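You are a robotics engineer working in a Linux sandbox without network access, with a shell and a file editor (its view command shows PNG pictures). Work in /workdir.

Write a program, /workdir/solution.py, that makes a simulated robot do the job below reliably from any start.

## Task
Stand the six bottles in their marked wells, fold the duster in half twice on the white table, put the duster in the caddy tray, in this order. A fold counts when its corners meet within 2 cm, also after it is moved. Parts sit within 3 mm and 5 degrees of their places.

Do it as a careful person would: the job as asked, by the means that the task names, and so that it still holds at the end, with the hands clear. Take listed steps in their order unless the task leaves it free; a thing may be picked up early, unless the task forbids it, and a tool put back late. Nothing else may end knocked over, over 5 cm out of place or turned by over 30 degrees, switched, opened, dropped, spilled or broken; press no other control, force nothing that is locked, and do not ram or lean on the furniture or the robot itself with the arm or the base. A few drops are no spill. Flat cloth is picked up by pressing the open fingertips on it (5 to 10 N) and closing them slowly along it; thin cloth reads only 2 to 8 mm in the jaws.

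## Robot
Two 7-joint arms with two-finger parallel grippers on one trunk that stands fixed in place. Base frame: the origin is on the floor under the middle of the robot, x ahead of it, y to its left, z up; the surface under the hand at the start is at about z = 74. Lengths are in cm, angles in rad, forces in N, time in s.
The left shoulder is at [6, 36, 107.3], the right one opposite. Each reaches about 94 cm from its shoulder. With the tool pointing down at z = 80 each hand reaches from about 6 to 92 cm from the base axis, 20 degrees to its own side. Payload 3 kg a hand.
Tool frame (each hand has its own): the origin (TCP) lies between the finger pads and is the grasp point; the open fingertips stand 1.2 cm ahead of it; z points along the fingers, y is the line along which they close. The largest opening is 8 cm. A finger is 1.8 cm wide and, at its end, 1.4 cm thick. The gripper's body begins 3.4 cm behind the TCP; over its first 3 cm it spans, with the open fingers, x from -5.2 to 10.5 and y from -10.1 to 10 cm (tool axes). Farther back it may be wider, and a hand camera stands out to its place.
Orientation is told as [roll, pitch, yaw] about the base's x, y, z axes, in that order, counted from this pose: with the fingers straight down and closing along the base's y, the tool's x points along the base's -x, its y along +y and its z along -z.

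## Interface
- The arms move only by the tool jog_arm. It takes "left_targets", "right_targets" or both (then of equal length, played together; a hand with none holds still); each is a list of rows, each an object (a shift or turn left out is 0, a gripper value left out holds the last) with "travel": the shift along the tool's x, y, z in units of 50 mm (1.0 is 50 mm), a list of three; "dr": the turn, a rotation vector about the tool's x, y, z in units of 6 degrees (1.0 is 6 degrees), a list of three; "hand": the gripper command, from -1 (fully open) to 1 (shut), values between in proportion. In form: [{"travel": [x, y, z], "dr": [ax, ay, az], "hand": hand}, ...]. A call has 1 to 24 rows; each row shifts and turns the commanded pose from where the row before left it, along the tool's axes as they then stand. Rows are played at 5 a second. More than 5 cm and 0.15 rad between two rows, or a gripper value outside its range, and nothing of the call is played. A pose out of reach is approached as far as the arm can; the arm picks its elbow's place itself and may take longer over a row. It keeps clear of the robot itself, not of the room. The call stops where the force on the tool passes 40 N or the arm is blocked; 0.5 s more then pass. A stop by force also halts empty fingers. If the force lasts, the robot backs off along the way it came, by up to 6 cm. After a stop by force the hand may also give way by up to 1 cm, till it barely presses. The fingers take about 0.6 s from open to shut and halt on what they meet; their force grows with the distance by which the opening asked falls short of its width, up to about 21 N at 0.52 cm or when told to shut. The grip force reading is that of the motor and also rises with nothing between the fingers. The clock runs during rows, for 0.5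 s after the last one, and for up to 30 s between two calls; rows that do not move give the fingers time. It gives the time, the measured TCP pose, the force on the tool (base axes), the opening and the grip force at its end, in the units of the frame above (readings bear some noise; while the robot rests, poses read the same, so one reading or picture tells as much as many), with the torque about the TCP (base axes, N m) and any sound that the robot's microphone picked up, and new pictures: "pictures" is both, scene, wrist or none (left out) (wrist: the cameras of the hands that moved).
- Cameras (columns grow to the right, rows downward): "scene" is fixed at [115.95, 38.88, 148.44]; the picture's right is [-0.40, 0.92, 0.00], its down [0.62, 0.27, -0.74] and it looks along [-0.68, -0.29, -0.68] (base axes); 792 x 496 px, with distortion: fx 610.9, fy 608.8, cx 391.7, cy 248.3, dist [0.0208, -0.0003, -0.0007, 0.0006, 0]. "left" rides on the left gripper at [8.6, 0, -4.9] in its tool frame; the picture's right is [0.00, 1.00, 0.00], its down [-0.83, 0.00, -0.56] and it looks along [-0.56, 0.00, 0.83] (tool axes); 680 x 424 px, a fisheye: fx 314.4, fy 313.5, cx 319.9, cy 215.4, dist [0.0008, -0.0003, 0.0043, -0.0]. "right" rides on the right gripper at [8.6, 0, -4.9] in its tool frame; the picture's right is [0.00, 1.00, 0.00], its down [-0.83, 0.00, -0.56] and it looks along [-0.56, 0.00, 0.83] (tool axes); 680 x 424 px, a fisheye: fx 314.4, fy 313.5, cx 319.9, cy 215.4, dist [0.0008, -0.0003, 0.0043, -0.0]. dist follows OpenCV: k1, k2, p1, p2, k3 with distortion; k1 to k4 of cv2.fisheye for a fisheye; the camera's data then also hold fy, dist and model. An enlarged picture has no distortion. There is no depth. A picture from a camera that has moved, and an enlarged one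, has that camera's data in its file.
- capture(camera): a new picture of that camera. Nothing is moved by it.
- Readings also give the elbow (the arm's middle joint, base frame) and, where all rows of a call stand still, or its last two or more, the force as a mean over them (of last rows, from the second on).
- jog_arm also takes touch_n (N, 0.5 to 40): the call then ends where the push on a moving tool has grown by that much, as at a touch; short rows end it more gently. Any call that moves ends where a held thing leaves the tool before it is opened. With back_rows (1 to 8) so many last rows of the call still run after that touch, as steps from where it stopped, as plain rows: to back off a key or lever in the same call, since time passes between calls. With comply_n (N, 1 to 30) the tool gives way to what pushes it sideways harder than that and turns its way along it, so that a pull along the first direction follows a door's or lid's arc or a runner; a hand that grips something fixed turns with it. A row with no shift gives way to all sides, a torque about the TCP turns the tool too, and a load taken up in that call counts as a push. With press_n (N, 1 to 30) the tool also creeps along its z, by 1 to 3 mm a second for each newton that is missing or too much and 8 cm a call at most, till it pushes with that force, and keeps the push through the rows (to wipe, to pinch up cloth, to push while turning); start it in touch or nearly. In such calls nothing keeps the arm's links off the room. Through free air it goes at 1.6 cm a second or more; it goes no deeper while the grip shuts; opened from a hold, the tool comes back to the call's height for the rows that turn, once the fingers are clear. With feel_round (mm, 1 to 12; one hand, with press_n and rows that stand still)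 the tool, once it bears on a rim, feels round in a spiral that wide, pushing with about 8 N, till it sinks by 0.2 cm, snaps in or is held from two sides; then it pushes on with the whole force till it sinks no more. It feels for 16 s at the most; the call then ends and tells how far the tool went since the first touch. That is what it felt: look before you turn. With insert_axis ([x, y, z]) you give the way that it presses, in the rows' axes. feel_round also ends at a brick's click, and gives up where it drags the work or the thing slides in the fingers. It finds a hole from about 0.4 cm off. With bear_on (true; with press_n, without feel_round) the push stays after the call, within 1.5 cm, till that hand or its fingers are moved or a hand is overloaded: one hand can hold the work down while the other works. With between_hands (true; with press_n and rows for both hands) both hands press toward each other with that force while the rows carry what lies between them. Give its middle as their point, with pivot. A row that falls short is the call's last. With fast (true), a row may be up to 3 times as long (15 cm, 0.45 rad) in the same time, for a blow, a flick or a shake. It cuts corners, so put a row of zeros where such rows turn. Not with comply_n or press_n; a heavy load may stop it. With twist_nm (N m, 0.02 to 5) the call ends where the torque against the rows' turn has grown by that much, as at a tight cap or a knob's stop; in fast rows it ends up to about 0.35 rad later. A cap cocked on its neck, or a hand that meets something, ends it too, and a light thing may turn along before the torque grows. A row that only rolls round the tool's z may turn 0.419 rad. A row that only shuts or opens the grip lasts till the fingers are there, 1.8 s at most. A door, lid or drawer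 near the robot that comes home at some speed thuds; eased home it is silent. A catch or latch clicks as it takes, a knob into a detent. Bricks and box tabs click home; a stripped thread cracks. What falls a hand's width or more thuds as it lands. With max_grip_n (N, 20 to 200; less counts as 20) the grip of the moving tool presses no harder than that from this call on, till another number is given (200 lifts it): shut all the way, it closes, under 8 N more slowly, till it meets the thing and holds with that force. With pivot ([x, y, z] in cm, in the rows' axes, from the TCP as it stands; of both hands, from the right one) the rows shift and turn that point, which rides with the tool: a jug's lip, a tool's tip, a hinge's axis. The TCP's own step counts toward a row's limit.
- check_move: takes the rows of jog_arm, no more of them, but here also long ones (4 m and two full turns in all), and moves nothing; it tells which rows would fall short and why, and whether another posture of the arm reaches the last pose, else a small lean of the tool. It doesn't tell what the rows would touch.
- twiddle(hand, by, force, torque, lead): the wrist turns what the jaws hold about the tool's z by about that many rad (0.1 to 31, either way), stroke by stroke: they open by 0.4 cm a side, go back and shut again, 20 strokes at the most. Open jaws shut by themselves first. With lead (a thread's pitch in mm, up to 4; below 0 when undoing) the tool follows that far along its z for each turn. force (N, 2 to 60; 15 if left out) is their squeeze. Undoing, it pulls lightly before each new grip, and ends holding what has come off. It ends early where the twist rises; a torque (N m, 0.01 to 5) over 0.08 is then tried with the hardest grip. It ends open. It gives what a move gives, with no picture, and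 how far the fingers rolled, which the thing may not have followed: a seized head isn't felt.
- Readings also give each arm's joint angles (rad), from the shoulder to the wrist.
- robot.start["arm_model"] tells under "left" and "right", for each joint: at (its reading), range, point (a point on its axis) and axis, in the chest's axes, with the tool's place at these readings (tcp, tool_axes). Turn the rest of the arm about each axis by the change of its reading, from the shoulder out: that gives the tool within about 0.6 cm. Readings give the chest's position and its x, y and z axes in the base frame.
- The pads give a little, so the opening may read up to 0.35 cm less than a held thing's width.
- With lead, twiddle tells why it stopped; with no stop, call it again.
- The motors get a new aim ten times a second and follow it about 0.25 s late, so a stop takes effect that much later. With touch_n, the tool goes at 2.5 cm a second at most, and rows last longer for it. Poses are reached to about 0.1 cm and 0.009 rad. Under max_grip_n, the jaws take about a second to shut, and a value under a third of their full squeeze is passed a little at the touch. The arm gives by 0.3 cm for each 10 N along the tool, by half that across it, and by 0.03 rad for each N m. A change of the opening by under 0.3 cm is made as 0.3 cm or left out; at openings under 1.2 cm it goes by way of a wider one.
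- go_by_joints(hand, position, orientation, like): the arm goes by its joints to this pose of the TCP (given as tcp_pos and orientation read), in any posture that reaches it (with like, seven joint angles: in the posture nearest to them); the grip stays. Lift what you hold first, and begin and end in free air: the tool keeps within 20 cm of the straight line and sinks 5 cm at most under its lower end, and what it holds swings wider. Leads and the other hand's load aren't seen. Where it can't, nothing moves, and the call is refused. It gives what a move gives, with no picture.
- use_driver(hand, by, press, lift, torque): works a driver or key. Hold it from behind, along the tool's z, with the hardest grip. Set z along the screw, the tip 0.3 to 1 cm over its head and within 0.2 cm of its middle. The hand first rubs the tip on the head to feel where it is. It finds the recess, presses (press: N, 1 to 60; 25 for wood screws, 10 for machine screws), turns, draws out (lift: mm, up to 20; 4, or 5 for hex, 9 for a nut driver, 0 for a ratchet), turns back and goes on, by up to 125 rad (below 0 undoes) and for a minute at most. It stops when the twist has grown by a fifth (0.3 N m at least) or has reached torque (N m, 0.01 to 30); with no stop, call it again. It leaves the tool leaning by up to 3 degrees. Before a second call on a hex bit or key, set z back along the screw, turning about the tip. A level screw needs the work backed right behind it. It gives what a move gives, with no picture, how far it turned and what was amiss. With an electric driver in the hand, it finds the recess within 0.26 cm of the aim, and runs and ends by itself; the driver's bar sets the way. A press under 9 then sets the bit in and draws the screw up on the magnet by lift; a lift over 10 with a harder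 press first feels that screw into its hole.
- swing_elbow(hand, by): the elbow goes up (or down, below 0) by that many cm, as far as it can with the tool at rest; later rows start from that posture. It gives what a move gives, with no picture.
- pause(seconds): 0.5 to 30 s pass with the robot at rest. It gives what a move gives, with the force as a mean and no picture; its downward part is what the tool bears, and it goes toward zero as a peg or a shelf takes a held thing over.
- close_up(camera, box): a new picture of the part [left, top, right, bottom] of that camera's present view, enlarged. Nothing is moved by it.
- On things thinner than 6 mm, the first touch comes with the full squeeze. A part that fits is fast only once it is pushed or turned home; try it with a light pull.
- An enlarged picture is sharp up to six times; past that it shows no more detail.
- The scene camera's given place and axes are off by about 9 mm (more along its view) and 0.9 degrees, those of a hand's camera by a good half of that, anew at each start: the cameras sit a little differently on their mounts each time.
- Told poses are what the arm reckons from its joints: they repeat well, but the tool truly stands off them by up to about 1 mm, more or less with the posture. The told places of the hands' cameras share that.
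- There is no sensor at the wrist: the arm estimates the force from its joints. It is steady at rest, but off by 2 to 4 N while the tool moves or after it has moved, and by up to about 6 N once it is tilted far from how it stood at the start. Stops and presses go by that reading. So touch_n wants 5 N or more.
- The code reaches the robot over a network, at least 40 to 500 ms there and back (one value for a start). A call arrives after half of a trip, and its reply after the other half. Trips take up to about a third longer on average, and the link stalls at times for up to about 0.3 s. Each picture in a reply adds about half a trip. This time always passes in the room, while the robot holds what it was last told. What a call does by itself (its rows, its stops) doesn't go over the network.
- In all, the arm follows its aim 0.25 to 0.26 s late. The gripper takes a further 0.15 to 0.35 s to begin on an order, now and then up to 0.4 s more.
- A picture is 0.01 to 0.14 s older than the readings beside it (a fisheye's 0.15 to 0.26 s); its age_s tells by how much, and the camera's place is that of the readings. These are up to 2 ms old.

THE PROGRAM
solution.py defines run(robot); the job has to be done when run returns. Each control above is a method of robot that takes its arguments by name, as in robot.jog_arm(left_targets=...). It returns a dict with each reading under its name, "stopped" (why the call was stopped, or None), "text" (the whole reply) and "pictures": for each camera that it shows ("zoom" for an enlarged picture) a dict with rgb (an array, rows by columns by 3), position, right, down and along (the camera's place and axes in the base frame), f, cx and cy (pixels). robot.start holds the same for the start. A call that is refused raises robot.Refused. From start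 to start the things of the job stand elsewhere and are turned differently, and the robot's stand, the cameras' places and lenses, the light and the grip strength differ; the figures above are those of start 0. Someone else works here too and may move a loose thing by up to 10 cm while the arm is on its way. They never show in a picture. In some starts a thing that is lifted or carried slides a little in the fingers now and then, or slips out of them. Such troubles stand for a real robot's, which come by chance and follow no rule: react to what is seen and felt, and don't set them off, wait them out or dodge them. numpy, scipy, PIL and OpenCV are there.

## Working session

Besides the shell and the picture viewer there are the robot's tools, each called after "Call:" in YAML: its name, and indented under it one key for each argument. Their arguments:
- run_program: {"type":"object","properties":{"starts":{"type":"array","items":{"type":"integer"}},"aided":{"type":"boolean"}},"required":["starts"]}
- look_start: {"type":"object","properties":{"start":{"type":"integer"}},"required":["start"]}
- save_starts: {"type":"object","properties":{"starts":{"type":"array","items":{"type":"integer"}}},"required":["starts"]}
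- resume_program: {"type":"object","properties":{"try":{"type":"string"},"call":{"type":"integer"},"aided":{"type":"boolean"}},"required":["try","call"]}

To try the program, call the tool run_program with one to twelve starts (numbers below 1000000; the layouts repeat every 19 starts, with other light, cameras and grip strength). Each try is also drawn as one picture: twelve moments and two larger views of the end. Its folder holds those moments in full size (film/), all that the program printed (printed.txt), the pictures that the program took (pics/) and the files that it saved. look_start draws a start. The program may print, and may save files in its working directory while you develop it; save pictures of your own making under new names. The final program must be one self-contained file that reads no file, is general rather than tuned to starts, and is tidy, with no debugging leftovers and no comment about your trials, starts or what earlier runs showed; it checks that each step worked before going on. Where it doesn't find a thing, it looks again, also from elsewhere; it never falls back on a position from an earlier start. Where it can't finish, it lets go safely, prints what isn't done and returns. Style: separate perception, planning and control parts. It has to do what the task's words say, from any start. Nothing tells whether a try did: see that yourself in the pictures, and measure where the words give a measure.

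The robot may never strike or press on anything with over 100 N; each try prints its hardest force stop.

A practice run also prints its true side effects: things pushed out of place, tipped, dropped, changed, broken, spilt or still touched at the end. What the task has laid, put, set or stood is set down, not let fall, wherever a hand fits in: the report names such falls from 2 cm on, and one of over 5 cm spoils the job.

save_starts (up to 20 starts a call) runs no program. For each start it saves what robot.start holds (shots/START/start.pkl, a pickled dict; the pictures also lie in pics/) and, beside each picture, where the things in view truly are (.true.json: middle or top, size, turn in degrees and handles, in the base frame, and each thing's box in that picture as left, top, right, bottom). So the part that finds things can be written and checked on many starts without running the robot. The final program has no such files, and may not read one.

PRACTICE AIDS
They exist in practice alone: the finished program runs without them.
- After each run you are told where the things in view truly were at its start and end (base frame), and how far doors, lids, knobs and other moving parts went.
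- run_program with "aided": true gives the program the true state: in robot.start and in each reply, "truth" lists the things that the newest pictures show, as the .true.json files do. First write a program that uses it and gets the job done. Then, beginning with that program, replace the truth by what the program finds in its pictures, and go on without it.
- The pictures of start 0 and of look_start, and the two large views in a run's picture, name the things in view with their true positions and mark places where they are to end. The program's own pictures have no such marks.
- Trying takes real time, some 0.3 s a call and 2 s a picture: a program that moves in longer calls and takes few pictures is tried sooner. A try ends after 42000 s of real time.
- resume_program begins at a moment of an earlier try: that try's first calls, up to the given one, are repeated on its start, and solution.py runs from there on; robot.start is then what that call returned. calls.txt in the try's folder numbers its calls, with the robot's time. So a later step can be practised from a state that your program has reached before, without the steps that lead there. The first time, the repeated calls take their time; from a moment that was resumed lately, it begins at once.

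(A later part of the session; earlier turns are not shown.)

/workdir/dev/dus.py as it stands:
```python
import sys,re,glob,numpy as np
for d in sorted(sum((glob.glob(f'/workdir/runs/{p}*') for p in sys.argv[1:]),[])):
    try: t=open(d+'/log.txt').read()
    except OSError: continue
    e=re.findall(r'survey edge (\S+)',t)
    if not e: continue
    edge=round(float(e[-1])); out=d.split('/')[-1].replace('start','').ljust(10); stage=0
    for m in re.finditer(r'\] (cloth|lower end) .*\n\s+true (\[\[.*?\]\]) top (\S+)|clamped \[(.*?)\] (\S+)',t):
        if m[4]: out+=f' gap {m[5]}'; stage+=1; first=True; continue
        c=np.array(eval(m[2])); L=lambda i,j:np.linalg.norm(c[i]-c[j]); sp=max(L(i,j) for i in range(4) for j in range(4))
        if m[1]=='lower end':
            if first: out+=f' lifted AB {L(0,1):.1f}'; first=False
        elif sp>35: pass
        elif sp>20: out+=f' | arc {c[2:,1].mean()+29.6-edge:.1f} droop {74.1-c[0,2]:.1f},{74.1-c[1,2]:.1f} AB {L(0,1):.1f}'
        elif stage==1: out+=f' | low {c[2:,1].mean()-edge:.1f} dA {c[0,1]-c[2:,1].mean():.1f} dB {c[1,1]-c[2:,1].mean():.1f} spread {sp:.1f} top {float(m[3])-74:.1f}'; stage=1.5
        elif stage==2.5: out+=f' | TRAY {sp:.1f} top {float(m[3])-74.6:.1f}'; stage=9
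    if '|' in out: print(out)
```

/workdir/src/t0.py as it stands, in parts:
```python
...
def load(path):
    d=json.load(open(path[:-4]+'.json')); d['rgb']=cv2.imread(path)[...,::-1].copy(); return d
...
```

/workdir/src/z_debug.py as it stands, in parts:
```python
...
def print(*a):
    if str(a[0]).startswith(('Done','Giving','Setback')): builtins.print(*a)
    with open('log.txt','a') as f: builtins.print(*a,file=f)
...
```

Call:
run_program:
  starts: [2034,9513,57011,19003,3804,13315,38005,24,28,35,37,31]
  aided: true

```text
start 2034: the program ran to its end; ended at 376 s after 181 calls; force stops 0; side effects: none; picture: runs/043_start2034/film.png
truly, at the start (base frame, cm): wood oil bottle middle [57.6, 19.0, 78.3], turned 159.0 degrees; door cleaner bottle middle [88.3, 14.6, 78.3], turned -172.0 degrees; navy paint bottle middle [33.4, 19.9, 77.8], turned -74.0 degrees; grey paint bottle middle [76.8, 22.5, 77.8], turned 131.0 degrees; cherry stain bottle middle [63.7, 23.2, 78.0], turned 103.0 degrees; wood glue bottle middle [40.9, 20.9, 78.3], turned 151.0 degrees; duster middle [72.0, -0.7, 74.1], its own corners [[85.1, 15.4, 74.1], [56.0, 12.5, 74.2], [58.7, -17.1, 74.1], [88.3, -14.1, 74.2]], 100% lying open; white table top [84.0, -6.0, 74.0], turned -180.0 degrees; caddy tray top [39.5, 0.8, 74.6], turned -180.0 degrees; leaflet middle [51.9, -27.7, 87.3], turned -177.0 degrees; care caddy middle [39.5, 3.3, 75.5], turned -180.0 degrees
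truly, at the end (base frame, cm): wood oil bottle middle [49.6, 13.9, 78.9], turned 159.0 degrees; door cleaner bottle middle [45.0, 13.8, 78.9], turned -170.0 degrees; navy paint bottle middle [40.8, 13.8, 78.4], turned -75.0 degrees; grey paint bottle middle [36.8, 13.7, 78.4], turned 131.0 degrees; cherry stain bottle middle [32.6, 13.8, 78.6], turned 102.0 degrees; wood glue bottle middle [28.7, 13.8, 78.9], turned 151.0 degrees; duster middle [39.0, 0.6, 75.0], its own corners [[46.5, 7.4, 75.1], [46.3, 7.3, 75.3], [45.7, 7.4, 74.7], [46.3, 7.5, 74.9]], 26% lying open; white table top [84.0, -6.0, 74.0], turned -180.0 degrees; caddy tray top [39.5, 0.8, 74.6], turned -180.0 degrees; leaflet middle [51.9, -27.7, 87.3], turned -177.0 degrees; care caddy middle [39.5, 3.3, 75.5], turned -180.0 degrees
truly, parts that move: brown mailer right inner wall turns from 90 (shut) to 0 (open) degrees: 0 at the start, 0 to 0 on the way, 0 at the end; brown mailer right wall top turns from 90 (shut) to 0 (open) degrees: 0 at the start, 0 to 0 on the way, 0 at the end; brown mailer right front ear turns from 90 (shut) to 0 (open) degrees: -0 at the start, -0 to -0 on the way, -0 at the end; brown mailer right outer wall turns from 90 (shut) to 0 (open) degrees: -0 at the start, -0 to -0 on the way, -0 at the end; brown mailer right back ear turns from 90 (shut) to 0 (open) degrees: 0 at the start, 0 to 0 on the way, 0 at the end; brown mailer right lid wing turns from 90 (shut) to 0 (open) degrees: 0 at the start, 0 to 0 on the way, 0 at the end
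Done: the bottles stand in their wells and the folded duster lies in the tray.

start 9513: the program ran to its end; ended at 383 s after 201 calls; force stops 0; side effects: none; picture: runs/043_start9513/film.png
truly, at the start (base frame, cm): wood oil bottle middle [58.7, 18.7, 78.3], turned 179.0 degrees; door cleaner bottle middle [92.1, 19.4, 78.3], turned 148.0 degrees; navy paint bottle middle [33.7, 21.6, 77.8], turned -68.0 degrees; grey paint bottle middle [68.8, 22.1, 77.8], turned 62.0 degrees; cherry stain bottle middle [75.9, 22.3, 78.0], turned -144.0 degrees; wood glue bottle middle [40.8, 22.3, 78.3], turned 156.0 degrees; duster middle [71.9, -1.3, 74.1], its own corners [[88.2, 11.6, 74.1], [59.1, 15.0, 74.2], [55.3, -14.4, 74.1], [84.9, -17.9, 74.2]], 100% lying open; white table top [84.0, -6.0, 74.0], turned -180.0 degrees; caddy tray top [39.5, 0.9, 74.6], turned -180.0 degrees; leaflet middle [50.7, -27.3, 87.3], turned -177.0 degrees; care caddy middle [39.5, 3.3, 75.5], turned -180.0 degrees
truly, at the end (base frame, cm): wood oil bottle middle [49.6, 13.8, 78.9], turned -101.0 degrees; door cleaner bottle middle [45.1, 13.8, 78.9], turned 154.0 degrees; navy paint bottle middle [40.7, 13.9, 78.4], turned -68.0 degrees; grey paint bottle middle [36.7, 13.8, 78.4], turned 62.0 degrees; cherry stain bottle middle [32.7, 13.8, 78.6], turned -144.0 degrees; wood glue bottle middle [28.8, 13.8, 78.9], turned -174.0 degrees; duster middle [71.9, -1.5, 74.1], its own corners [[88.0, 11.6, 74.1], [60.4, 7.9, 74.2], [55.3, -14.4, 74.1], [84.9, -17.9, 74.2]], 99% lying open; white table top [84.0, -6.0, 74.0], turned -180.0 degrees; caddy tray top [39.5, 0.9, 74.6], turned -180.0 degrees; leaflet middle [50.7, -27.3, 87.3], turned -177.0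 degrees; care caddy middle [39.5, 3.3, 75.5], turned -180.0 degrees
truly, parts that move: brown mailer right inner wall turns from 90 (shut) to 0 (open) degrees: 0 at the start, 0 to 0 on the way, 0 at the end; brown mailer right wall top turns from 90 (shut) to 0 (open) degrees: 0 at the start, 0 to 0 on the way, 0 at the end; brown mailer right front ear turns from 90 (shut) to 0 (open) degrees: -0 at the start, -0 to -0 on the way, -0 at the end; brown mailer right outer wall turns from 90 (shut) to 0 (open) degrees: -0 at the start, -0 to -0 on the way, -0 at the end; brown mailer right back ear turns from 90 (shut) to 0 (open) degrees: 0 at the start, 0 to 0 on the way, 0 at the end; brown mailer front wall turns from 90 (shut) to 0 (open) degrees: 0 at the start, 0 to 0 on the way, 0 at the end; brown mailer right lid wing turns from 90 (shut) to 0 (open) degrees: 0 at the start, 0 to 0 on the way, 0 at the end
Setback: the hand lost what it held
Setback: the duster lies neither flat nor neatly folded
Setback: the duster lies neither flat nor neatly folded
Setback: the duster lies neither flat nor neatly folded
Setback: the duster lies neither flat nor neatly folded
Giving up, as the duster lies neither flat nor neatly folded. Not done: the first fold, the second fold, putting the duster in the tray.

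start 57011: the program ran to its end; ended at 375 s after 185 calls; force stops 0; side effects: none; picture: runs/043_start57011/film.png
truly, at the start (base frame, cm): wood oil bottle middle [56.6, 15.1, 78.3], turned -170.0 degrees; door cleaner bottle middle [75.6, 9.4, 78.3], turned 102.0 degrees; navy paint bottle middle [40.8, 13.0, 77.8], turned 106.0 degrees; grey paint bottle middle [88.4, 8.9, 77.8], turned 64.0 degrees; cherry stain bottle middle [61.9, 11.5, 78.0], turned -32.0 degrees; wood glue bottle middle [49.0, 10.0, 78.3], turned 178.0 degrees; duster middle [73.0, -10.3, 74.1], its own corners [[89.1, 2.8, 74.1], [60.0, 5.9, 74.2], [56.6, -23.6, 74.1], [86.2, -26.7, 74.2]], 100% lying open; white table top [84.0, -16.0, 74.0], turned -180.0 degrees; caddy tray top [39.5, -9.1, 74.6], turned -180.0 degrees; leaflet middle [55.9, -39.7, 87.3], turned -179.0 degrees; care caddy middle [39.5, -6.7, 75.5], turned -180.0 degrees
truly, at the end (base frame, cm): wood oil bottle middle [49.6, 3.9, 78.9], turned -169.0 degrees; door cleaner bottle middle [45.0, 3.8, 78.9], turned 101.0 degrees; navy paint bottle middle [40.8, 3.8, 78.4], turned 105.0 degrees; grey paint bottle middle [36.7, 3.8, 78.4], turned 64.0 degrees; cherry stain bottle middle [32.7, 3.7, 78.6], turned -33.0 degrees; wood glue bottle middle [28.8, 3.8, 78.9], turned 178.0 degrees; duster middle [39.0, -9.3, 75.0], its own corners [[46.6, -2.7, 75.1], [46.3, -2.8, 75.5], [45.5, -2.0, 74.7], [46.0, -2.4, 74.8]], 26% lying open; white table top [84.0, -16.0, 74.0], turned -180.0 degrees; caddy tray top [39.5, -9.1, 74.6], turned -180.0 degrees; leaflet middle [55.9, -39.7, 87.3], turned -179.0 degrees
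truly, parts that move: brown mailer right inner wall turns from 90 (shut) to 0 (open) degrees: 0 at the start, 0 to 0 on the way, 0 at the end; brown mailer right wall top turns from 90 (shut) to 0 (open) degrees: 0 at the start, 0 to 0 on the way, 0 at the end; brown mailer right front ear turns from 90 (shut) to 0 (open) degrees: -0 at the start, -0 to -0 on the way, -0 at the end; brown mailer right outer wall turns from 90 (shut) to 0 (open) degrees: -0 at the start, -0 to -0 on the way, -0 at the end; brown mailer right back ear turns from 90 (shut) to 0 (open) degrees: 0 at the start, 0 to 0 on the way, 0 at the end; brown mailer front wall turns from 90 (shut) to 0 (open) degrees: 0 at the start, 0 to 0 on the way, 0 at the end; brown mailer right lid wing turns from 90 (shut) to 0 (open) degrees: 0 at the start, 0 to 0 on the way, 0 at the end
Done: the bottles stand in their wells and the folded duster lies in the tray.

start 19003: the program ran to its end; ended at 530 s after 231 calls; force stops 0; side effects: none; picture: runs/043_start19003/film.png
truly, at the start (base frame, cm): wood oil bottle middle [54.0, 25.2, 78.3], turned -176.0 degrees; door cleaner bottle middle [70.3, 25.5, 78.3], turned -132.0 degrees; navy paint bottle middle [38.7, 28.0, 77.8], turned -74.0 degrees; grey paint bottle middle [88.1, 19.5, 77.8], turned 60.0 degrees; cherry stain bottle middle [62.3, 28.4, 78.0], turned 10.0 degrees; wood glue bottle middle [45.5, 25.9, 78.3], turned -170.0 degrees; duster middle [71.7, 4.5, 74.1], its own corners [[84.8, 20.6, 74.1], [55.6, 17.7, 74.2], [58.4, -11.9, 74.1], [88.0, -8.8, 74.2]], 100% lying open; white table top [84.0, -1.0, 74.0], turned -180.0 degrees; caddy tray top [39.5, 5.9, 74.6], turned -180.0 degrees; leaflet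 middle [61.6, -25.2, 87.3], turned -179.0 degrees; care caddy middle [39.5, 8.3, 75.5], turned -180.0 degrees
truly, at the end (base frame, cm): wood oil bottle middle [49.6, 18.8, 78.9], turned -176.0 degrees; door cleaner bottle middle [45.0, 18.9, 78.9], turned -131.0 degrees; navy paint bottle middle [40.7, 18.8, 78.4], turned -74.0 degrees; grey paint bottle middle [36.7, 18.8, 78.4], turned 44.0 degrees; cherry stain bottle middle [32.6, 18.8, 78.6], turned 11.0 degrees; wood glue bottle middle [28.7, 18.9, 78.9], turned 130.0 degrees; duster middle [38.9, 6.2, 75.0], its own corners [[46.2, 13.3, 74.9], [46.0, 13.2, 75.2], [45.5, 13.0, 74.7], [46.2, 12.6, 74.8]], 26% lying open; white table top [84.0, -1.0, 74.0], turned -180.0 degrees; caddy tray top [39.5, 5.9, 74.6], turned -180.0 degrees; leaflet middle [61.6, -25.2, 87.3], turned -179.0 degrees; care caddy middle [39.5, 8.3, 75.5], turned -180.0 degrees
truly, parts that move: brown mailer right inner wall turns from 90 (shut) to 0 (open) degrees: 0 at the start, 0 to 0 on the way, 0 at the end; brown mailer right wall top turns from 90 (shut) to 0 (open) degrees: 0 at the start, 0 to 0 on the way, 0 at the end; brown mailer right front ear turns from 90 (shut) to 0 (open) degrees: -0 at the start, -0 to -0 on the way, -0 at the end; brown mailer right outer wall turns from 90 (shut) to 0 (open) degrees: -0 at the start, -0 to -0 on the way, -0 at the end; brown mailer right back ear turns from 90 (shut) to 0 (open) degrees: 0 at the start, 0 to 0 on the way, 0 at the end; brown mailer right lid wing turns from 90 (shut) to 0 (open) degrees: 0 at the start, 0 to 0 on the way, 0 at the end
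Setback: the hand lost what it held
Done: the bottles stand in their wells and the folded duster lies in the tray.

start 3804: the program ran to its end; ended at 410 s after 182 calls; force stops 0; side effects: none; picture: runs/043_start3804/film.png
truly, at the start (base frame, cm): wood oil bottle middle [55.6, 29.2, 78.3], turned 72.0 degrees; door cleaner bottle middle [72.0, 29.0, 78.3], turned -169.0 degrees; navy paint bottle middle [44.2, 25.7, 77.8], turned -12.0 degrees; grey paint bottle middle [89.2, 27.2, 77.8], turned 58.0 degrees; cherry stain bottle middle [56.8, 23.5, 78.0], turned 85.0 degrees; wood glue bottle middle [49.7, 28.7, 78.3], turned -158.0 degrees; duster middle [69.8, 4.2, 74.1], its own corners [[83.3, 20.0, 74.1], [54.1, 17.8, 74.2], [56.1, -11.8, 74.1], [85.7, -9.6, 74.2]], 100% lying open; white table top [84.0, -1.0, 74.0], turned -180.0 degrees; caddy tray top [39.5, 5.9, 74.6], turned -180.0 degrees; leaflet middle [54.6, -23.9, 87.3], turned 179.0 degrees; care caddy middle [39.5, 8.3, 75.5], turned -180.0 degrees
truly, at the end (base frame, cm): wood oil bottle middle [49.6, 18.8, 78.9], turned 72.0 degrees; door cleaner bottle middle [45.1, 18.8, 78.9], turned -169.0 degrees; navy paint bottle middle [40.8, 18.8, 78.4], turned -42.0 degrees; grey paint bottle middle [36.6, 18.8, 78.4], turned 56.0 degrees; cherry stain bottle middle [32.6, 18.8, 78.6], turned 115.0 degrees; wood glue bottle middle [28.8, 18.8, 78.9], turned -170.0 degrees; duster middle [39.3, 5.9, 75.0], its own corners [[46.8, 12.7, 75.0], [46.6, 12.5, 75.3], [45.9, 12.8, 74.7], [46.4, 12.8, 74.9]], 26% lying open; white table top [84.0, -1.0, 74.0], turned -180.0 degrees; caddy tray top [39.5, 5.9, 74.6], turned -180.0 degrees; leaflet middle [54.6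, -23.9, 87.3], turned 179.0 degrees; care caddy middle [39.5, 8.3, 75.5], turned -180.0 degrees
truly, parts that move: brown mailer right inner wall turns from 90 (shut) to 0 (open) degrees: 0 at the start, 0 to 0 on the way, 0 at the end; brown mailer right wall top turns from 90 (shut) to 0 (open) degrees: 0 at the start, 0 to 0 on the way, 0 at the end; brown mailer right front ear turns from 90 (shut) to 0 (open) degrees: -0 at the start, -0 to -0 on the way, -0 at the end; brown mailer right outer wall turns from 90 (shut) to 0 (open) degrees: -0 at the start, -0 to -0 on the way, -0 at the end; brown mailer right back ear turns from 90 (shut) to 0 (open) degrees: 0 at the start, 0 to 0 on the way, 0 at the end; brown mailer front wall turns from 90 (shut) to 0 (open) degrees: 0 at the start, 0 to 0 on the way, 0 at the end; brown mailer right lid wing turns from 90 (shut) to 0 (open) degrees: 0 at the start, 0 to 0 on the way, 0 at the end
Done: the bottles stand in their wells and the folded duster lies in the tray.

start 13315: the program ran to its end; ended at 389 s after 170 calls; force stops 0; side effects: none; picture: runs/043_start13315/film.png
truly, at the start (base frame, cm): wood oil bottle middle [55.5, 15.2, 78.3], turned 144.0 degrees; door cleaner bottle middle [69.9, 11.8, 78.3], turned 178.0 degrees; navy paint bottle middle [44.4, 13.8, 77.8], turned 106.0 degrees; grey paint bottle middle [81.7, 12.7, 77.8], turned -19.0 degrees; cherry stain bottle middle [57.4, 9.0, 78.0], turned 132.0 degrees; wood glue bottle middle [48.9, 14.4, 78.3], turned -177.0 degrees; duster middle [72.5, -10.7, 74.1], its own corners [[85.7, 5.3, 74.1], [56.6, 2.6, 74.2], [59.0, -27.0, 74.1], [88.7, -24.2, 74.2]], 100% lying open; white table top [84.0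, -16.0, 74.0], turned -180.0 degrees; caddy tray top [39.5, -9.1, 74.6], turned -180.0 degrees; leaflet middle [53.7, -37.7, 87.3], turned -176.0 degrees; care caddy middle [39.5, -6.7, 75.5], turned -180.0 degrees; paint sample block middle [95.7, -14.5, 74.9], turned -87.0 degrees
truly, at the end (base frame, cm): wood oil bottle middle [49.8, 3.9, 78.9], turned 145.0 degrees; door cleaner bottle middle [45.0, 3.8, 78.9], turned 177.0 degrees; navy paint bottle middle [40.7, 3.9, 78.4], turned 106.0 degrees; grey paint bottle middle [36.7, 3.8, 78.4], turned 102.0 degrees; cherry stain bottle middle [32.7, 3.8, 78.6], turned 146.0 degrees; wood glue bottle middle [28.7, 3.8, 78.9], turned -176.0 degrees; duster middle [40.0, -9.0, 75.0], its own corners [[47.2, -1.7, 75.0], [46.9, -1.7, 75.3], [46.0, -1.7, 74.7], [47.3, -2.4, 74.8]], 26% lying open; white table top [84.0, -16.0, 74.0], turned -180.0 degrees; caddy tray top [39.5, -9.1, 74.6], turned -180.0 degrees; leaflet middle [53.7, -37.7, 87.3], turned -176.0 degrees
truly, parts that move: brown mailer right inner wall turns from 90 (shut) to 0 (open) degrees: 0 at the start, 0 to 0 on the way, 0 at the end; brown mailer right wall top turns from 90 (shut) to 0 (open) degrees: 0 at the start, 0 to 0 on the way, 0 at the end; brown mailer right front ear turns from 90 (shut) to 0 (open) degrees: -0 at the start, -0 to -0 on the way, -0 at the end; brown mailer right outer wall turns from 90 (shut) to 0 (open) degrees: -0 at the start, -0 to -0 on the way, -0 at the end; brown mailer right back ear turns from 90 (shut) to 0 (open) degrees: 0 at the start, 0 to 0 on the way, 0 at the end; brown mailer front wall turns from 90 (shut) to 0 (open) degrees: 0 at the start, 0 to 0 on the way, 0 at the end; brown mailer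 right lid wing turns from 90 (shut) to 0 (open) degrees: 0 at the start, 0 to 0 on the way, 0 at the end
Done: the bottles stand in their wells and the folded duster lies in the tray.

start 38005: the program ran to its end; ended at 367 s after 183 calls; force stops 0; side effects: none; picture: runs/043_start38005/film.png
truly, at the start (base frame, cm): wood oil bottle middle [63.3, 29.2, 78.3], turned 92.0 degrees; door cleaner bottle middle [70.6, 32.9, 78.3], turned 158.0 degrees; navy paint bottle middle [42.2, 33.4, 77.8], turned 171.0 degrees; grey paint bottle middle [88.7, 34.3, 77.8], turned -22.0 degrees; cherry stain bottle middle [33.6, 34.9, 78.0], turned -100.0 degrees; wood glue bottle middle [48.9, 30.4, 78.3], turned 173.0 degrees; duster middle [74.5, 8.6, 74.1], its own corners [[89.1, 23.3, 74.1], [59.8, 23.3, 74.2], [59.6, -6.4, 74.1], [89.4, -6.3, 74.2]], 100% lying open; white table top [84.0, 4.0, 74.0], turned -180.0 degrees; caddy tray top [39.5, 10.8, 74.6], turned -180.0 degrees; leaflet middle [51.2, -18.7, 87.3], turned 179.0 degrees; care caddy middle [39.5, 13.3, 75.5], turned -180.0 degrees
truly, at the end (base frame, cm): wood oil bottle middle [49.6, 23.8, 78.9], turned 92.0 degrees; door cleaner bottle middle [45.0, 23.8, 78.9], turned 158.0 degrees; navy paint bottle middle [40.8, 23.8, 78.4], turned -174.0 degrees; grey paint bottle middle [36.7, 23.8, 78.4], turned -21.0 degrees; cherry stain bottle middle [32.7, 23.8, 78.6], turned -101.0 degrees; wood glue bottle middle [28.8, 23.7, 78.9], turned 143.0 degrees; duster middle [40.3, 10.6, 75.0], its own corners [[47.6, 17.6, 74.9], [47.5, 17.5, 75.3], [46.5, 17.8, 74.7], [47.6, 17.3, 74.8]], 27% lying open; white table top [84.0, 4.0, 74.0], turned -180.0 degrees;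 caddy tray top [39.5, 10.8, 74.6], turned -180.0 degrees; leaflet middle [51.2, -18.7, 87.3], turned 179.0 degrees; care caddy middle [39.5, 13.3, 75.5], turned -180.0 degrees
truly, parts that move: brown mailer right inner wall turns from 90 (shut) to 0 (open) degrees: 0 at the start, 0 to 0 on the way, 0 at the end; brown mailer right wall top turns from 90 (shut) to 0 (open) degrees: 0 at the start, 0 to 0 on the way, 0 at the end; brown mailer right front ear turns from 90 (shut) to 0 (open) degrees: -0 at the start, -0 to -0 on the way, -0 at the end; brown mailer right outer wall turns from 90 (shut) to 0 (open) degrees: -0 at the start, -0 to -0 on the way, -0 at the end; brown mailer right back ear turns from 90 (shut) to 0 (open) degrees: 0 at the start, 0 to 0 on the way, 0 at the end; brown mailer front wall turns from 90 (shut) to 0 (open) degrees: 0 at the start, 0 to 0 on the way, 0 at the end; brown mailer right lid wing turns from 90 (shut) to 0 (open) degrees: 0 at the start, 0 to 0 on the way, 0 at the end
Done: the bottles stand in their wells and the folded duster lies in the tray.

start 24: the program ran to its end; ended at 354 s after 185 calls; force stops 0; side effects: none; picture: runs/043_start24/film.png
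truly, at the start (base frame, cm): wood oil bottle middle [63.3, 29.2, 78.3], turned 92.0 degrees; door cleaner bottle middle [70.6, 32.9, 78.3], turned 158.0 degrees; navy paint bottle middle [42.2, 33.4, 77.8], turned 171.0 degrees; grey paint bottle middle [88.7, 34.3, 77.8], turned -22.0 degrees; cherry stain bottle middle [33.6, 34.9, 78.0], turned -100.0 degrees; wood glue bottle middle [48.9, 30.4, 78.3], turned 173.0 degrees; duster middle [74.5, 8.6, 74.1], its own corners [[89.1, 23.3, 74.1], [59.8, 23.3, 74.2], [59.6, -6.4, 74.1], [89.4, -6.3, 74.2]], 100% lying open; white table top [84.0, 4.0, 74.0], turned -180.0 degrees; caddy tray top [39.5, 10.8, 74.6], turned -180.0 degrees; leaflet middle [51.2, -18.7, 87.3], turned 179.0 degrees; care caddy middle [39.5, 13.3, 75.5], turned -180.0 degrees
truly, at the end (base frame, cm): wood oil bottle middle [49.8, 23.7, 78.9], turned 93.0 degrees; door cleaner bottle middle [45.0, 23.9, 78.9], turned 158.0 degrees; navy paint bottle middle [40.8, 23.8, 78.4], turned -175.0 degrees; grey paint bottle middle [36.7, 23.8, 78.4], turned -11.0 degrees; cherry stain bottle middle [32.6, 23.8, 78.6], turned -102.0 degrees; wood glue bottle middle [28.9, 23.8, 78.9], turned 142.0 degrees; duster middle [38.9, 10.6, 75.0], its own corners [[46.5, 17.4, 75.1], [46.2, 17.0, 75.8], [45.3, 17.7, 74.7], [46.0, 17.5, 74.8]], 26% lying open; white table top [84.0, 4.0, 74.0], turned -180.0 degrees; caddy tray top [39.5, 10.8, 74.6], turned -180.0 degrees; leaflet middle [51.2, -18.7, 87.3], turned 179.0 degrees; care caddy middle [39.5, 13.3, 75.5], turned -180.0 degrees
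truly, parts that move: brown mailer right inner wall turns from 90 (shut) to 0 (open) degrees: 0 at the start, 0 to 0 on the way, 0 at the end; brown mailer right wall top turns from 90 (shut) to 0 (open) degrees: 0 at the start, 0 to 0 on the way, 0 at the end; brown mailer right front ear turns from 90 (shut) to 0 (open) degrees: -0 at the start, -0 to -0 on the way, -0 at the end; brown mailer right outer wall turns from 90 (shut) to 0 (open) degrees: -0 at the start, -0 to -0 on the way, -0 at the end; brown mailer right back ear turns from 90 (shut) to 0 (open) degrees: 0 at the start, 0 to 0 on the way, 0 at the end; brown mailer front wall turns from 90 (shut) to 0 (open) degrees: 0 at the start, 0 to 0 on the way, 0 at the end; brown mailer right lid wing turns from 90 (shut) to 0 (open) degrees: 0 at the start, 0 to 0 on the way, 0 at the end
Done: the bottles stand in their wells and the folded duster lies in the tray.

start 28: the program ran to its end; ended at 595 s after 244 calls; force stops 0; side effects: none; picture: runs/043_start28/film.png
truly, at the start (base frame, cm): wood oil bottle middle [68.9, 19.7, 78.3], turned 131.0 degrees; door cleaner bottle middle [57.7, 18.7, 78.3], turned 81.0 degrees; navy paint bottle middle [34.9, 24.3, 77.8], turned 104.0 degrees; grey paint bottle middle [83.5, 20.8, 77.8], turned 9.0 degrees; cherry stain bottle middle [75.0, 22.4, 78.0], turned 157.0 degrees; wood glue bottle middle [52.5, 24.0, 78.3], turned -169.0 degrees; duster middle [69.3, -2.3, 74.1], its own corners [[83.7, 12.6, 74.1], [54.4, 12.1, 74.2], [54.7, -17.7, 74.1], [84.5, -17.0, 74.2]], 100% lying open; white table top [84.0, -6.0, 74.0], turned -180.0 degrees; caddy tray top [39.5, 0.9, 74.6], turned -180.0 degrees; leaflet middle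 [53.1, -27.9, 87.3], turned -176.0 degrees; care caddy middle [39.5, 3.3, 75.5], turned -180.0 degrees; paint sample block middle [95.7, -4.5, 74.9], turned -87.0 degrees
truly, at the end (base frame, cm): wood oil bottle middle [49.5, 13.8, 78.9], turned 131.0 degrees; door cleaner bottle middle [44.8, 13.8, 78.9], turned 79.0 degrees; navy paint bottle middle [40.6, 13.8, 78.4], turned 101.0 degrees; grey paint bottle middle [26.5, 25.1, 75.3], turned 47.0 degrees; cherry stain bottle middle [32.5, 13.8, 78.6], turned 157.0 degrees; wood glue bottle middle [28.6, 13.8, 78.9], turned -169.0 degrees; duster middle [69.3, -2.4, 74.1], its own corners [[83.6, 12.3, 74.1], [54.5, 12.1, 74.2], [54.7, -17.7, 74.1], [84.5, -17.0, 74.2]], 100% lying open; white table top [84.0, -6.0, 74.0], turned -180.0 degrees; caddy tray top [39.4, 0.9, 74.6], turned -180.0 degrees; leaflet middle [53.1, -27.9, 87.3], turned -176.0 degrees; care caddy middle [39.4, 3.3, 75.5], turned -180.0 degrees
truly, parts that move: brown mailer right inner wall turns from 90 (shut) to 0 (open) degrees: 0 at the start, 0 to 0 on the way, 0 at the end; brown mailer right wall top turns from 90 (shut) to 0 (open) degrees: 0 at the start, 0 to 0 on the way, 0 at the end; brown mailer right front ear turns from 90 (shut) to 0 (open) degrees: -0 at the start, -0 to -0 on the way, -0 at the end; brown mailer right outer wall turns from 90 (shut) to 0 (open) degrees: -0 at the start, -0 to -0 on the way, -0 at the end; brown mailer right back ear turns from 90 (shut) to 0 (open) degrees: 0 at the start, 0 to 0 on the way, 0 at the end
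Setback: the hand lost what it held
Setback: the grey paint bottle was not found
Setback: the grey paint bottle is no longer where it was
Setback: the grey paint bottle was not found
Setback: the grey paint bottle was not found
Setback: the grey paint bottle was not found
Giving up, as the grey paint bottle was not found. Not done: standing the grey paint bottle in its well, the first fold, the second fold, putting the duster in the tray.

start 35: the program ran to its end; ended at 396 s after 186 calls; force stops 0; side effects: none; picture: runs/043_start35/film.png
truly, at the start (base frame, cm): wood oil bottle middle [71.4, 15.7, 78.3], turned 26.0 degrees; door cleaner bottle middle [88.6, 4.6, 78.3], turned -74.0 degrees; navy paint bottle middle [29.8, 15.8, 77.8], turned -5.0 degrees; grey paint bottle middle [83.3, 19.5, 77.8], turned -73.0 degrees; cherry stain bottle middle [65.8, 19.7, 78.0], turned 34.0 degrees; wood glue bottle middle [43.6, 15.7, 78.3], turned -173.0 degrees; duster middle [72.0, -5.6, 74.1], its own corners [[87.6, 7.7, 74.9], [58.8, 10.4, 74.2], [55.8, -19.1, 74.1], [85.4, -21.8, 74.2]], 100% lying open; white table top [84.0, -11.0, 74.0], turned -180.0 degrees; caddy tray top [39.5, -4.1, 74.6], turned -180.0 degrees; leaflet middle [47.9, -31.9, 87.3], turned -178.0 degrees; care caddy middle [39.5, -1.7, 75.5], turned -180.0 degrees
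truly, at the end (base frame, cm): wood oil bottle middle [49.7, 8.8, 78.9], turned 26.0 degrees; door cleaner bottle middle [45.0, 8.8, 78.9], turned -76.0 degrees; navy paint bottle middle [40.8, 8.8, 78.4], turned -6.0 degrees; grey paint bottle middle [36.7, 8.8, 78.4], turned -88.0 degrees; cherry stain bottle middle [32.7, 8.8, 78.6], turned 34.0 degrees; wood glue bottle middle [28.7, 8.9, 78.9], turned -173.0 degrees; duster middle [39.1, -3.9, 75.0], its own corners [[46.7, 2.8, 75.0], [46.5, 2.6, 75.5], [45.5, 3.0, 74.7], [46.2, 2.8, 74.8]], 26% lying open; white table top [84.0, -11.0, 74.0], turned -180.0 degrees; caddy tray top [39.5, -4.1, 74.6], turned -180.0 degrees; leaflet middle [47.9, -31.9, 87.3], turned -178.0 degrees
truly, parts that move: brown mailer right inner wall turns from 90 (shut) to 0 (open) degrees: 0 at the start, 0 to 0 on the way, 0 at the end; brown mailer right wall top turns from 90 (shut) to 0 (open) degrees: 0 at the start, 0 to 0 on the way, 0 at the end; brown mailer right front ear turns from 90 (shut) to 0 (open) degrees: -0 at the start, -0 to -0 on the way, -0 at the end; brown mailer right outer wall turns from 90 (shut) to 0 (open) degrees: -0 at the start, -0 to -0 on the way, -0 at the end; brown mailer right back ear turns from 90 (shut) to 0 (open) degrees: 0 at the start, 0 to 0 on the way, 0 at the end; brown mailer front wall turns from 90 (shut) to 0 (open) degrees: 0 at the start, 0 to 0 on the way, 0 at the end; brown mailer right lid wing turns from 90 (shut) to 0 (open) degrees: 0 at the start, 0 to 0 on the way, 0 at the end
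Done: the bottles stand in their wells and the folded duster lies in the tray.

start 37: the program ran to its end; ended at 392 s after 185 calls; force stops 0; side effects: none; picture: runs/043_start37/film.png
truly, at the start (base frame, cm): wood oil bottle middle [35.3, 22.8, 78.3], turned -145.0 degrees; door cleaner bottle middle [89.7, 25.4, 78.3], turned -65.0 degrees; navy paint bottle middle [66.8, 18.6, 77.8], turned 5.0 degrees; grey paint bottle middle [76.2, 19.0, 77.8], turned 108.0 degrees; cherry stain bottle middle [60.0, 20.1, 78.0], turned -67.0 degrees; wood glue bottle middle [47.2, 23.8, 78.3], turned -175.0 degrees; duster middle [71.3, -0.2, 74.1], its own corners [[83.2, 16.8, 74.1], [54.4, 11.8, 74.2], [59.2, -17.5, 74.1], [88.5, -12.4, 74.2]], 100% lying open; white table top [84.0, -6.0, 74.0], turned -180.0 degrees; caddy tray top [39.5, 0.9, 74.6], turned -180.0 degrees; leaflet middle [57.0, -27.1, 87.3], turned 175.0 degrees; care caddy middle [39.5, 3.3, 75.5], turned -180.0 degrees
truly, at the end (base frame, cm): wood oil bottle middle [49.6, 13.8, 78.9], turned -70.0 degrees; door cleaner bottle middle [45.0, 13.8, 78.9], turned -64.0 degrees; navy paint bottle middle [40.7, 13.9, 78.4], turned 5.0 degrees; grey paint bottle middle [36.6, 13.7, 78.4], turned 107.0 degrees; cherry stain bottle middle [32.6, 13.9, 78.6], turned -66.0 degrees; wood glue bottle middle [28.7, 13.8, 78.9], turned -175.0 degrees; duster middle [39.2, 0.8, 75.0], its own corners [[46.8, 7.6, 75.0], [46.6, 7.6, 75.4], [45.7, 7.8, 74.7], [46.4, 7.5, 74.8]], 26% lying open; white table top [84.0, -6.0, 74.0], turned -180.0 degrees; caddy tray top [39.5, 0.9, 74.6], turned -180.0 degrees; leaflet middle [57.0, -27.1, 87.3], turned 175.0 degrees; care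 caddy middle [39.5, 3.3, 75.5], turned -180.0 degrees
truly, parts that move: brown mailer right inner wall turns from 90 (shut) to 0 (open) degrees: 0 at the start, 0 to 0 on the way, 0 at the end; brown mailer right wall top turns from 90 (shut) to 0 (open) degrees: 0 at the start, 0 to 0 on the way, 0 at the end; brown mailer right front ear turns from 90 (shut) to 0 (open) degrees: -0 at the start, -0 to -0 on the way, -0 at the end; brown mailer right outer wall turns from 90 (shut) to 0 (open) degrees: -0 at the start, -0 to -0 on the way, -0 at the end; brown mailer right back ear turns from 90 (shut) to 0 (open) degrees: 0 at the start, 0 to 0 on the way, 0 at the end; brown mailer front wall turns from 90 (shut) to 0 (open) degrees: 0 at the start, 0 to 0 on the way, 0 at the end; brown mailer right lid wing turns from 90 (shut) to 0 (open) degrees: 0 at the start, 0 to 0 on the way, 0 at the end
Done: the bottles stand in their wells and the folded duster lies in the tray.

start 31: the program ran to its end; ended at 365 s after 169 calls; force stops 0; side effects: none; picture: runs/043_start31/film.png
truly, at the start (base frame, cm): wood oil bottle middle [69.5, 11.6, 78.3], turned -85.0 degrees; door cleaner bottle middle [40.8, 10.9, 78.3], turned -34.0 degrees; navy paint bottle middle [26.0, 13.3, 77.8], turned -81.0 degrees; grey paint bottle middle [78.2, 13.0, 77.8], turned 18.0 degrees; cherry stain bottle middle [55.5, 12.3, 78.0], turned 68.0 degrees; wood glue bottle middle [50.5, 14.0, 78.3], turned -167.0 degrees; duster middle [74.6, -8.9, 74.1], its own corners [[88.7, 6.3, 74.1], [59.4, 5.3, 74.2], [60.2, -24.4, 74.1], [90.0, -23.3, 74.2]], 100% lying open; white table top [84.0, -16.0, 74.0], turned -180.0 degrees; caddy tray top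 [39.5, -9.2, 74.6], turned -180.0 degrees; leaflet middle [46.5, -38.5, 87.3], turned -177.0 degrees; care caddy middle [39.5, -6.7, 75.5], turned -180.0 degrees
truly, at the end (base frame, cm): wood oil bottle middle [49.6, 3.9, 78.9], turned -84.0 degrees; door cleaner bottle middle [45.1, 3.8, 78.9], turned -34.0 degrees; navy paint bottle middle [40.8, 3.8, 78.4], turned -81.0 degrees; grey paint bottle middle [36.6, 3.9, 78.4], turned 18.0 degrees; cherry stain bottle middle [32.6, 3.7, 78.6], turned 68.0 degrees; wood glue bottle middle [28.8, 3.8, 78.9], turned -167.0 degrees; duster middle [39.2, -9.3, 75.0], its own corners [[46.7, -2.3, 75.0], [46.6, -2.5, 75.3], [45.7, -2.5, 74.7], [46.6, -2.8, 74.8]], 26% lying open; white table top [84.0, -16.0, 74.0], turned -180.0 degrees; caddy tray top [39.5, -9.2, 74.6], turned -180.0 degrees; leaflet middle [46.5, -38.5, 87.3], turned -177.0 degrees
truly, parts that move: brown mailer right inner wall turns from 90 (shut) to 0 (open) degrees: 0 at the start, 0 to 0 on the way, 0 at the end; brown mailer right wall top turns from 90 (shut) to 0 (open) degrees: 0 at the start, 0 to 0 on the way, 0 at the end; brown mailer right front ear turns from 90 (shut) to 0 (open) degrees: -0 at the start, -0 to -0 on the way, -0 at the end; brown mailer right outer wall turns from 90 (shut) to 0 (open) degrees: -0 at the start, -0 to -0 on the way, -0 at the end; brown mailer right back ear turns from 90 (shut) to 0 (open) degrees: 0 at the start, 0 to 0 on the way, 0 at the end; brown mailer right lid wing turns from 90 (shut) to 0 (open) degrees: 0 at the start, 0 to 0 on the way, 0 at the end
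Done: the bottles stand in their wells and the folded duster lies in the tray.
```

```bash
cd /workdir; python dev/dus.py 043; for r in 9513 19003 28; do echo "=== $r"; awk '/left the tool/{print p; f=1} {p=$0} f' runs/043_start$r/log.txt | grep -v "rest \|low look\|^Setback\|^    \|held\|lowered" | sed 's/\[(array.*//' | cut -c1-170 | head -17; done
```

```text
043_13315  | arc 2.2 droop 0.6,0.8 AB 0.4 gap 0.27 lifted AB 3.4 | low -12.3 dA -0.3 dB 0.1 spread 0.9 top 1.6 gap 0.44 | TRAY 1.5 top 2.1
043_19003  | arc 2.2 droop 0.7,1.0 AB 0.6 gap 0.26 lifted AB 1.9 | low -12.1 dA -0.2 dB 0.1 spread 0.8 top 1.5 gap 0.46 | TRAY 0.8 top 2.1
043_2034   | arc 2.5 droop 0.8,1.2 AB 0.8 gap 0.28 lifted AB 0.8 | low -12.2 dA -0.2 dB 0.2 spread 1.0 top 2.8 gap 0.44 | TRAY 0.9 top 1.6
043_24     | arc 2.7 droop 1.0,2.6 AB 2.1 gap 0.26 lifted AB 3.8 | low -11.9 dA -0.5 dB 0.1 spread 1.2 top 2.9 gap 0.4 | TRAY 1.6 top 1.8
043_31     | arc 2.1 droop 0.3,0.8 AB 1.0 gap 0.28 lifted AB 1.3 | low -12.1 dA -0.5 dB -0.3 spread 0.8 top 2.6 gap 0.62 | TRAY 1.1 top 2.0
043_35     | arc 2.1 droop 0.3,0.7 AB 0.7 gap 0.27 lifted AB 1.4 | low -12.0 dA -0.6 dB -0.2 spread 0.9 top 1.6 gap 0.43 | TRAY 1.3 top 2.0
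043_37     | arc 2.4 droop 0.4,1.1 AB 1.0 gap 0.26 lifted AB 3.2 | low -12.1 dA -0.4 dB -0.1 spread 0.8 top 1.8 gap 0.46 | TRAY 1.2 top 2.0
043_38005  | arc 2.2 droop 0.6,0.9 AB 0.7 gap 0.26 lifted AB 4.5 | low -12.2 dA -0.8 dB -0.6 spread 0.9 top 1.7 gap 0.63 | TRAY 1.2 top 1.9
043_3804   | arc 2.2 droop 0.7,1.0 AB 0.7 gap 0.26 lifted AB 3.7 | low -12.1 dA -0.2 dB 0.1 spread 0.9 top 1.6 gap 0.43 | TRAY 1.0 top 1.7
043_57011  | arc 2.1 droop 0.4,0.8 AB 0.7 gap 0.26 lifted AB 1.6 | low -11.9 dA -0.5 dB -0.1 spread 0.9 top 2.5 gap 0.61 | TRAY 1.4 top 1.6
=== 9513
[133] took oil [ 0.01  0.1  -2.82] [-0.04  0.12  5.78] 2.26 err [-0.08  0.1  -0.02] tilt 0
[166] wells 3 [39.49  3.43  0.   76.98]
[166] survey edge 28.17060596093677 [1.148, -0.515, -0.967, 2.868, -0.4, 0.567, -0.997]
[180] rescue oil (np.float64(1.6), array([55.35,  7.83, 77.45]), -0.02, array([-0.15,  0.  , -0.99]), 5.0)
[194] examined oil [55.33  7.81 77.43] [-0.9   0.    0.45] err [-0.07  0.11  0.03] tilt 63
[194] rescue oil (np.float64(1.6), array([53.99,  7.82, 78.1 ]), -0.0, array([ 0.15, -0.  , -0.99]), 5.0)
[205] inward [0. 0.] to 20.3
[207] took oil [ 2.3   0.   -1.63] [-4.74  0.    3.31] 3.44 err [-0.07  0.16  0.03] tilt 63
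[207] inward [ 3.21 -3.83] to 10.3
[217]   HIT [0.06 0.07 1.61]
[224] set aside [78.   21.67 78.28] [0. 0. 1.]
[228] sight oil (array([77.95, 21.85, 79.78]), 'yaw', 0.0, 'z', array([ 0.,  0., -1.])) err [-0.15  0.05 -0.02] tilt 0
[234] inward [ -8.   -13.86] to 20.1
[237] took oil [-0.04  0.1  -2.66] [-0.1   0.07  5.94] 3.44 err [-0.07  0.11 -0.02] tilt 0
[256] sight grey paint (array([68.73, 22.2 , 79.48]), 'yaw', 0.0, 'z', array([-0.15, -0.  , -0.99])) err [-0.07  0.1  -0.02] tilt 0
[262] inward [ -5.13 -14.1 ] to 20.1
[266] took grey paint [ 0.4   0.13 -2.13] [-0.75  0.14  5.38] 2.49 err [-0.08  0.11 -0.02] tilt 0
=== 19003
[242] inward [ -8.   -13.86] to 20.4
[283] wells 5 [39.41  8.34  0.   76.96]
[283] survey edge 33.18847463122807 [2.471, 0.585, -2.194, 2.834, 0.93, 0.88, -2.054]
[308] rescue grey paint (np.float64(0.3), array([75.06, 19.95, 75.82]), -2.57, array([-0.25, -0.16, -0.96]), 4.0)
[322] examined grey paint [74.2  19.4  75.26] [0.84 0.54 0.  ] err [-0.1   0.1  -0.14] tilt 91
[322] rescue grey paint (np.float64(0.3), array([75.04, 19.94, 75.82]), -2.57, array([-0.25, -0.16, -0.96]), 4.0)
[340] inward [-3.5  -6.06] to 19.9
[343] took grey paint [ 2.93  0.   -0.27] [-4.33 -0.    1.98] 2.49 err [-0.04  0.01 -0.14] tilt 91
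[343] inward [ -5.13 -14.1 ] to 20.6
[360]   HIT [ 0.05 -0.    1.53]
[368] set aside [68.   26.69 77.76] [0. 0. 1.]
[372] sight grey paint (array([67.98, 26.94, 79.46]), 'yaw', 0.0, 'z', array([-0.15, -0.  , -0.99])) err [-0.02  0.04 -0.04] tilt 0
[379] inward [ -8.   -13.86] to 20.0
[382] took grey paint [ 0.26  0.02 -2.13] [-0.87  0.05  5.38] 2.49 err [ 0.01  0.13 -0.04] tilt 0
[404] wells 6 [39.39  8.39  0.   76.96]
[409] cloth [[84.3, 20.4], [55.7, 17.5], [58.6, -11.5], [87.6, -8.4]] [28.75 29.14 29.17 28.99] None None area 862 
[428] pinched 
=== 28
[170] wells 1 [39.35  3.31 -0.   77.02]
[170] survey edge 28.106399449020603 [1.183, -0.545, -1.0, 2.861, -0.463, 0.593, -0.939]
[194] sight glue (array([52.53, 23.98, 79.82]), 'yaw', 0.0, 'z', array([ 0.,  0., -1.])) err [ 0.03 -0.02  0.02] tilt 0
[202] inward [-0.87 -4.92] to 9.2
[204] took glue [-0.16 -0.17 -2.85] [-0.   -0.03  5.75] 2.05 err [0.12 0.02 0.02] tilt 1
[226] sight stain (array([75.09, 22.39, 79.32]), 'yaw', 0.0, 'z', array([-0.15, -0.  , -0.99])) err [ 0.09 -0.01  0.07] tilt 0
[233] inward [ -5.13 -14.1 ] to 19.9
[236] took stain [ 0.32 -0.17 -2.87] [-0.7  -0.15  5.16] 2.37 err [ 0.17  0.01 -0.03] tilt 0
[258] sight cleaner (array([57.71, 18.75, 79.82]), 'yaw', 0.0, 'z', array([ 0.,  0., -1.])) err [0.01 0.05 0.02] tilt 0
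[266] inward [ -1.91 -10.83] to 20.3
[268] took cleaner [-0.24 -0.17 -2.83] [-0.05 -0.1   5.77] 3.06 err [ 0.13 -0.01  0.02] tilt 0
[295] sight oil (array([68.93, 19.71, 79.82]), 'yaw', 0.0, 'z', array([ 0.,  0., -1.])) err [0.03 0.01 0.02] tilt 0
[303] inward [ -4.1  -11.28] to 19.8
[306] took oil [-0.15 -0.17 -2.85] [-0.05 -0.1   5.75] 3.48 err [0.08 0.07 0.02] tilt 0
[327] wells 5 [39.2   3.25  0.   77.02]
[327] SETBACK ('the grey paint bottle was not found',) 
[365] wells 5 [39.21  3.23  0.   77.02]
```

```bash
cd /workdir; ls runs/043_start9513/pics/*left.png | wc -l; python - <<'E'
import glob,json,numpy as np
for r in ('9513','28'):
    print(r,[ (f[-12:-9],[round(x) for x in json.load(open(f))['position']]) for f in sorted(glob.glob(f'runs/043_start{r}/pics/*left.json'))[18:46]])
E
```

```text
47
9513 [('88_', [50, 19, 92]), ('93_', [50, 19, 85]), ('02_', [38, 38, 102]), ('04_', [57, 38, 102]), ('06_', [75, 38, 102]), ('09_', [25, 16, 102]), ('11_', [55, 16, 102]), ('13_', [28, 0, 102]), ('16_', [39, 32, 96]), ('22_', [46, 16, 96]), ('25_', [64, 16, 96]), ('27_', [40, 8, 96]), ('46_', [69, 22, 92]), ('50_', [69, 22, 85]), ('54_', [46, 14, 97]), ('64_', [62, 22, 93]), ('68_', [61, 22, 86]), ('72_', [34, 14, 98]), ('82_', [78, 22, 85]), ('86_', [82, 21, 79]), ('91_', [58, 23, 83]), ('00_', [59, 22, 92]), ('04_', [59, 22, 85]), ('08_', [42, 14, 97]), ('17_', [39, 32, 96]), ('20_', [57, 0, 110]), ('25_', [59, -2, 110]), ('32_', [59, -2, 110])]
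28 [('93_', [38, 38, 102]), ('95_', [57, 38, 102]), ('97_', [75, 38, 102]), ('00_', [25, 16, 102]), ('03_', [55, 16, 102]), ('05_', [28, 0, 102]), ('08_', [39, 32, 96]), ('13_', [44, 24, 92]), ('18_', [44, 24, 85]), ('21_', [25, 14, 97]), ('32_', [68, 22, 93]), ('36_', [67, 22, 85]), ('40_', [30, 14, 98]), ('50_', [49, 19, 92]), ('54_', [49, 19, 85]), ('58_', [42, 14, 97]), ('71_', [60, 20, 92]), ('76_', [60, 20, 85]), ('79_', [46, 14, 97]), ('89_', [39, 32, 96]), ('95_', [38, 38, 102]), ('97_', [57, 38, 102]), ('99_', [75, 38, 102]), ('01_', [25, 16, 102]), ('04_', [55, 16, 102]), ('06_', [28, 0, 102]), ('08_', [39, 32, 96]), ('14_', [46, -11, 96])]
```

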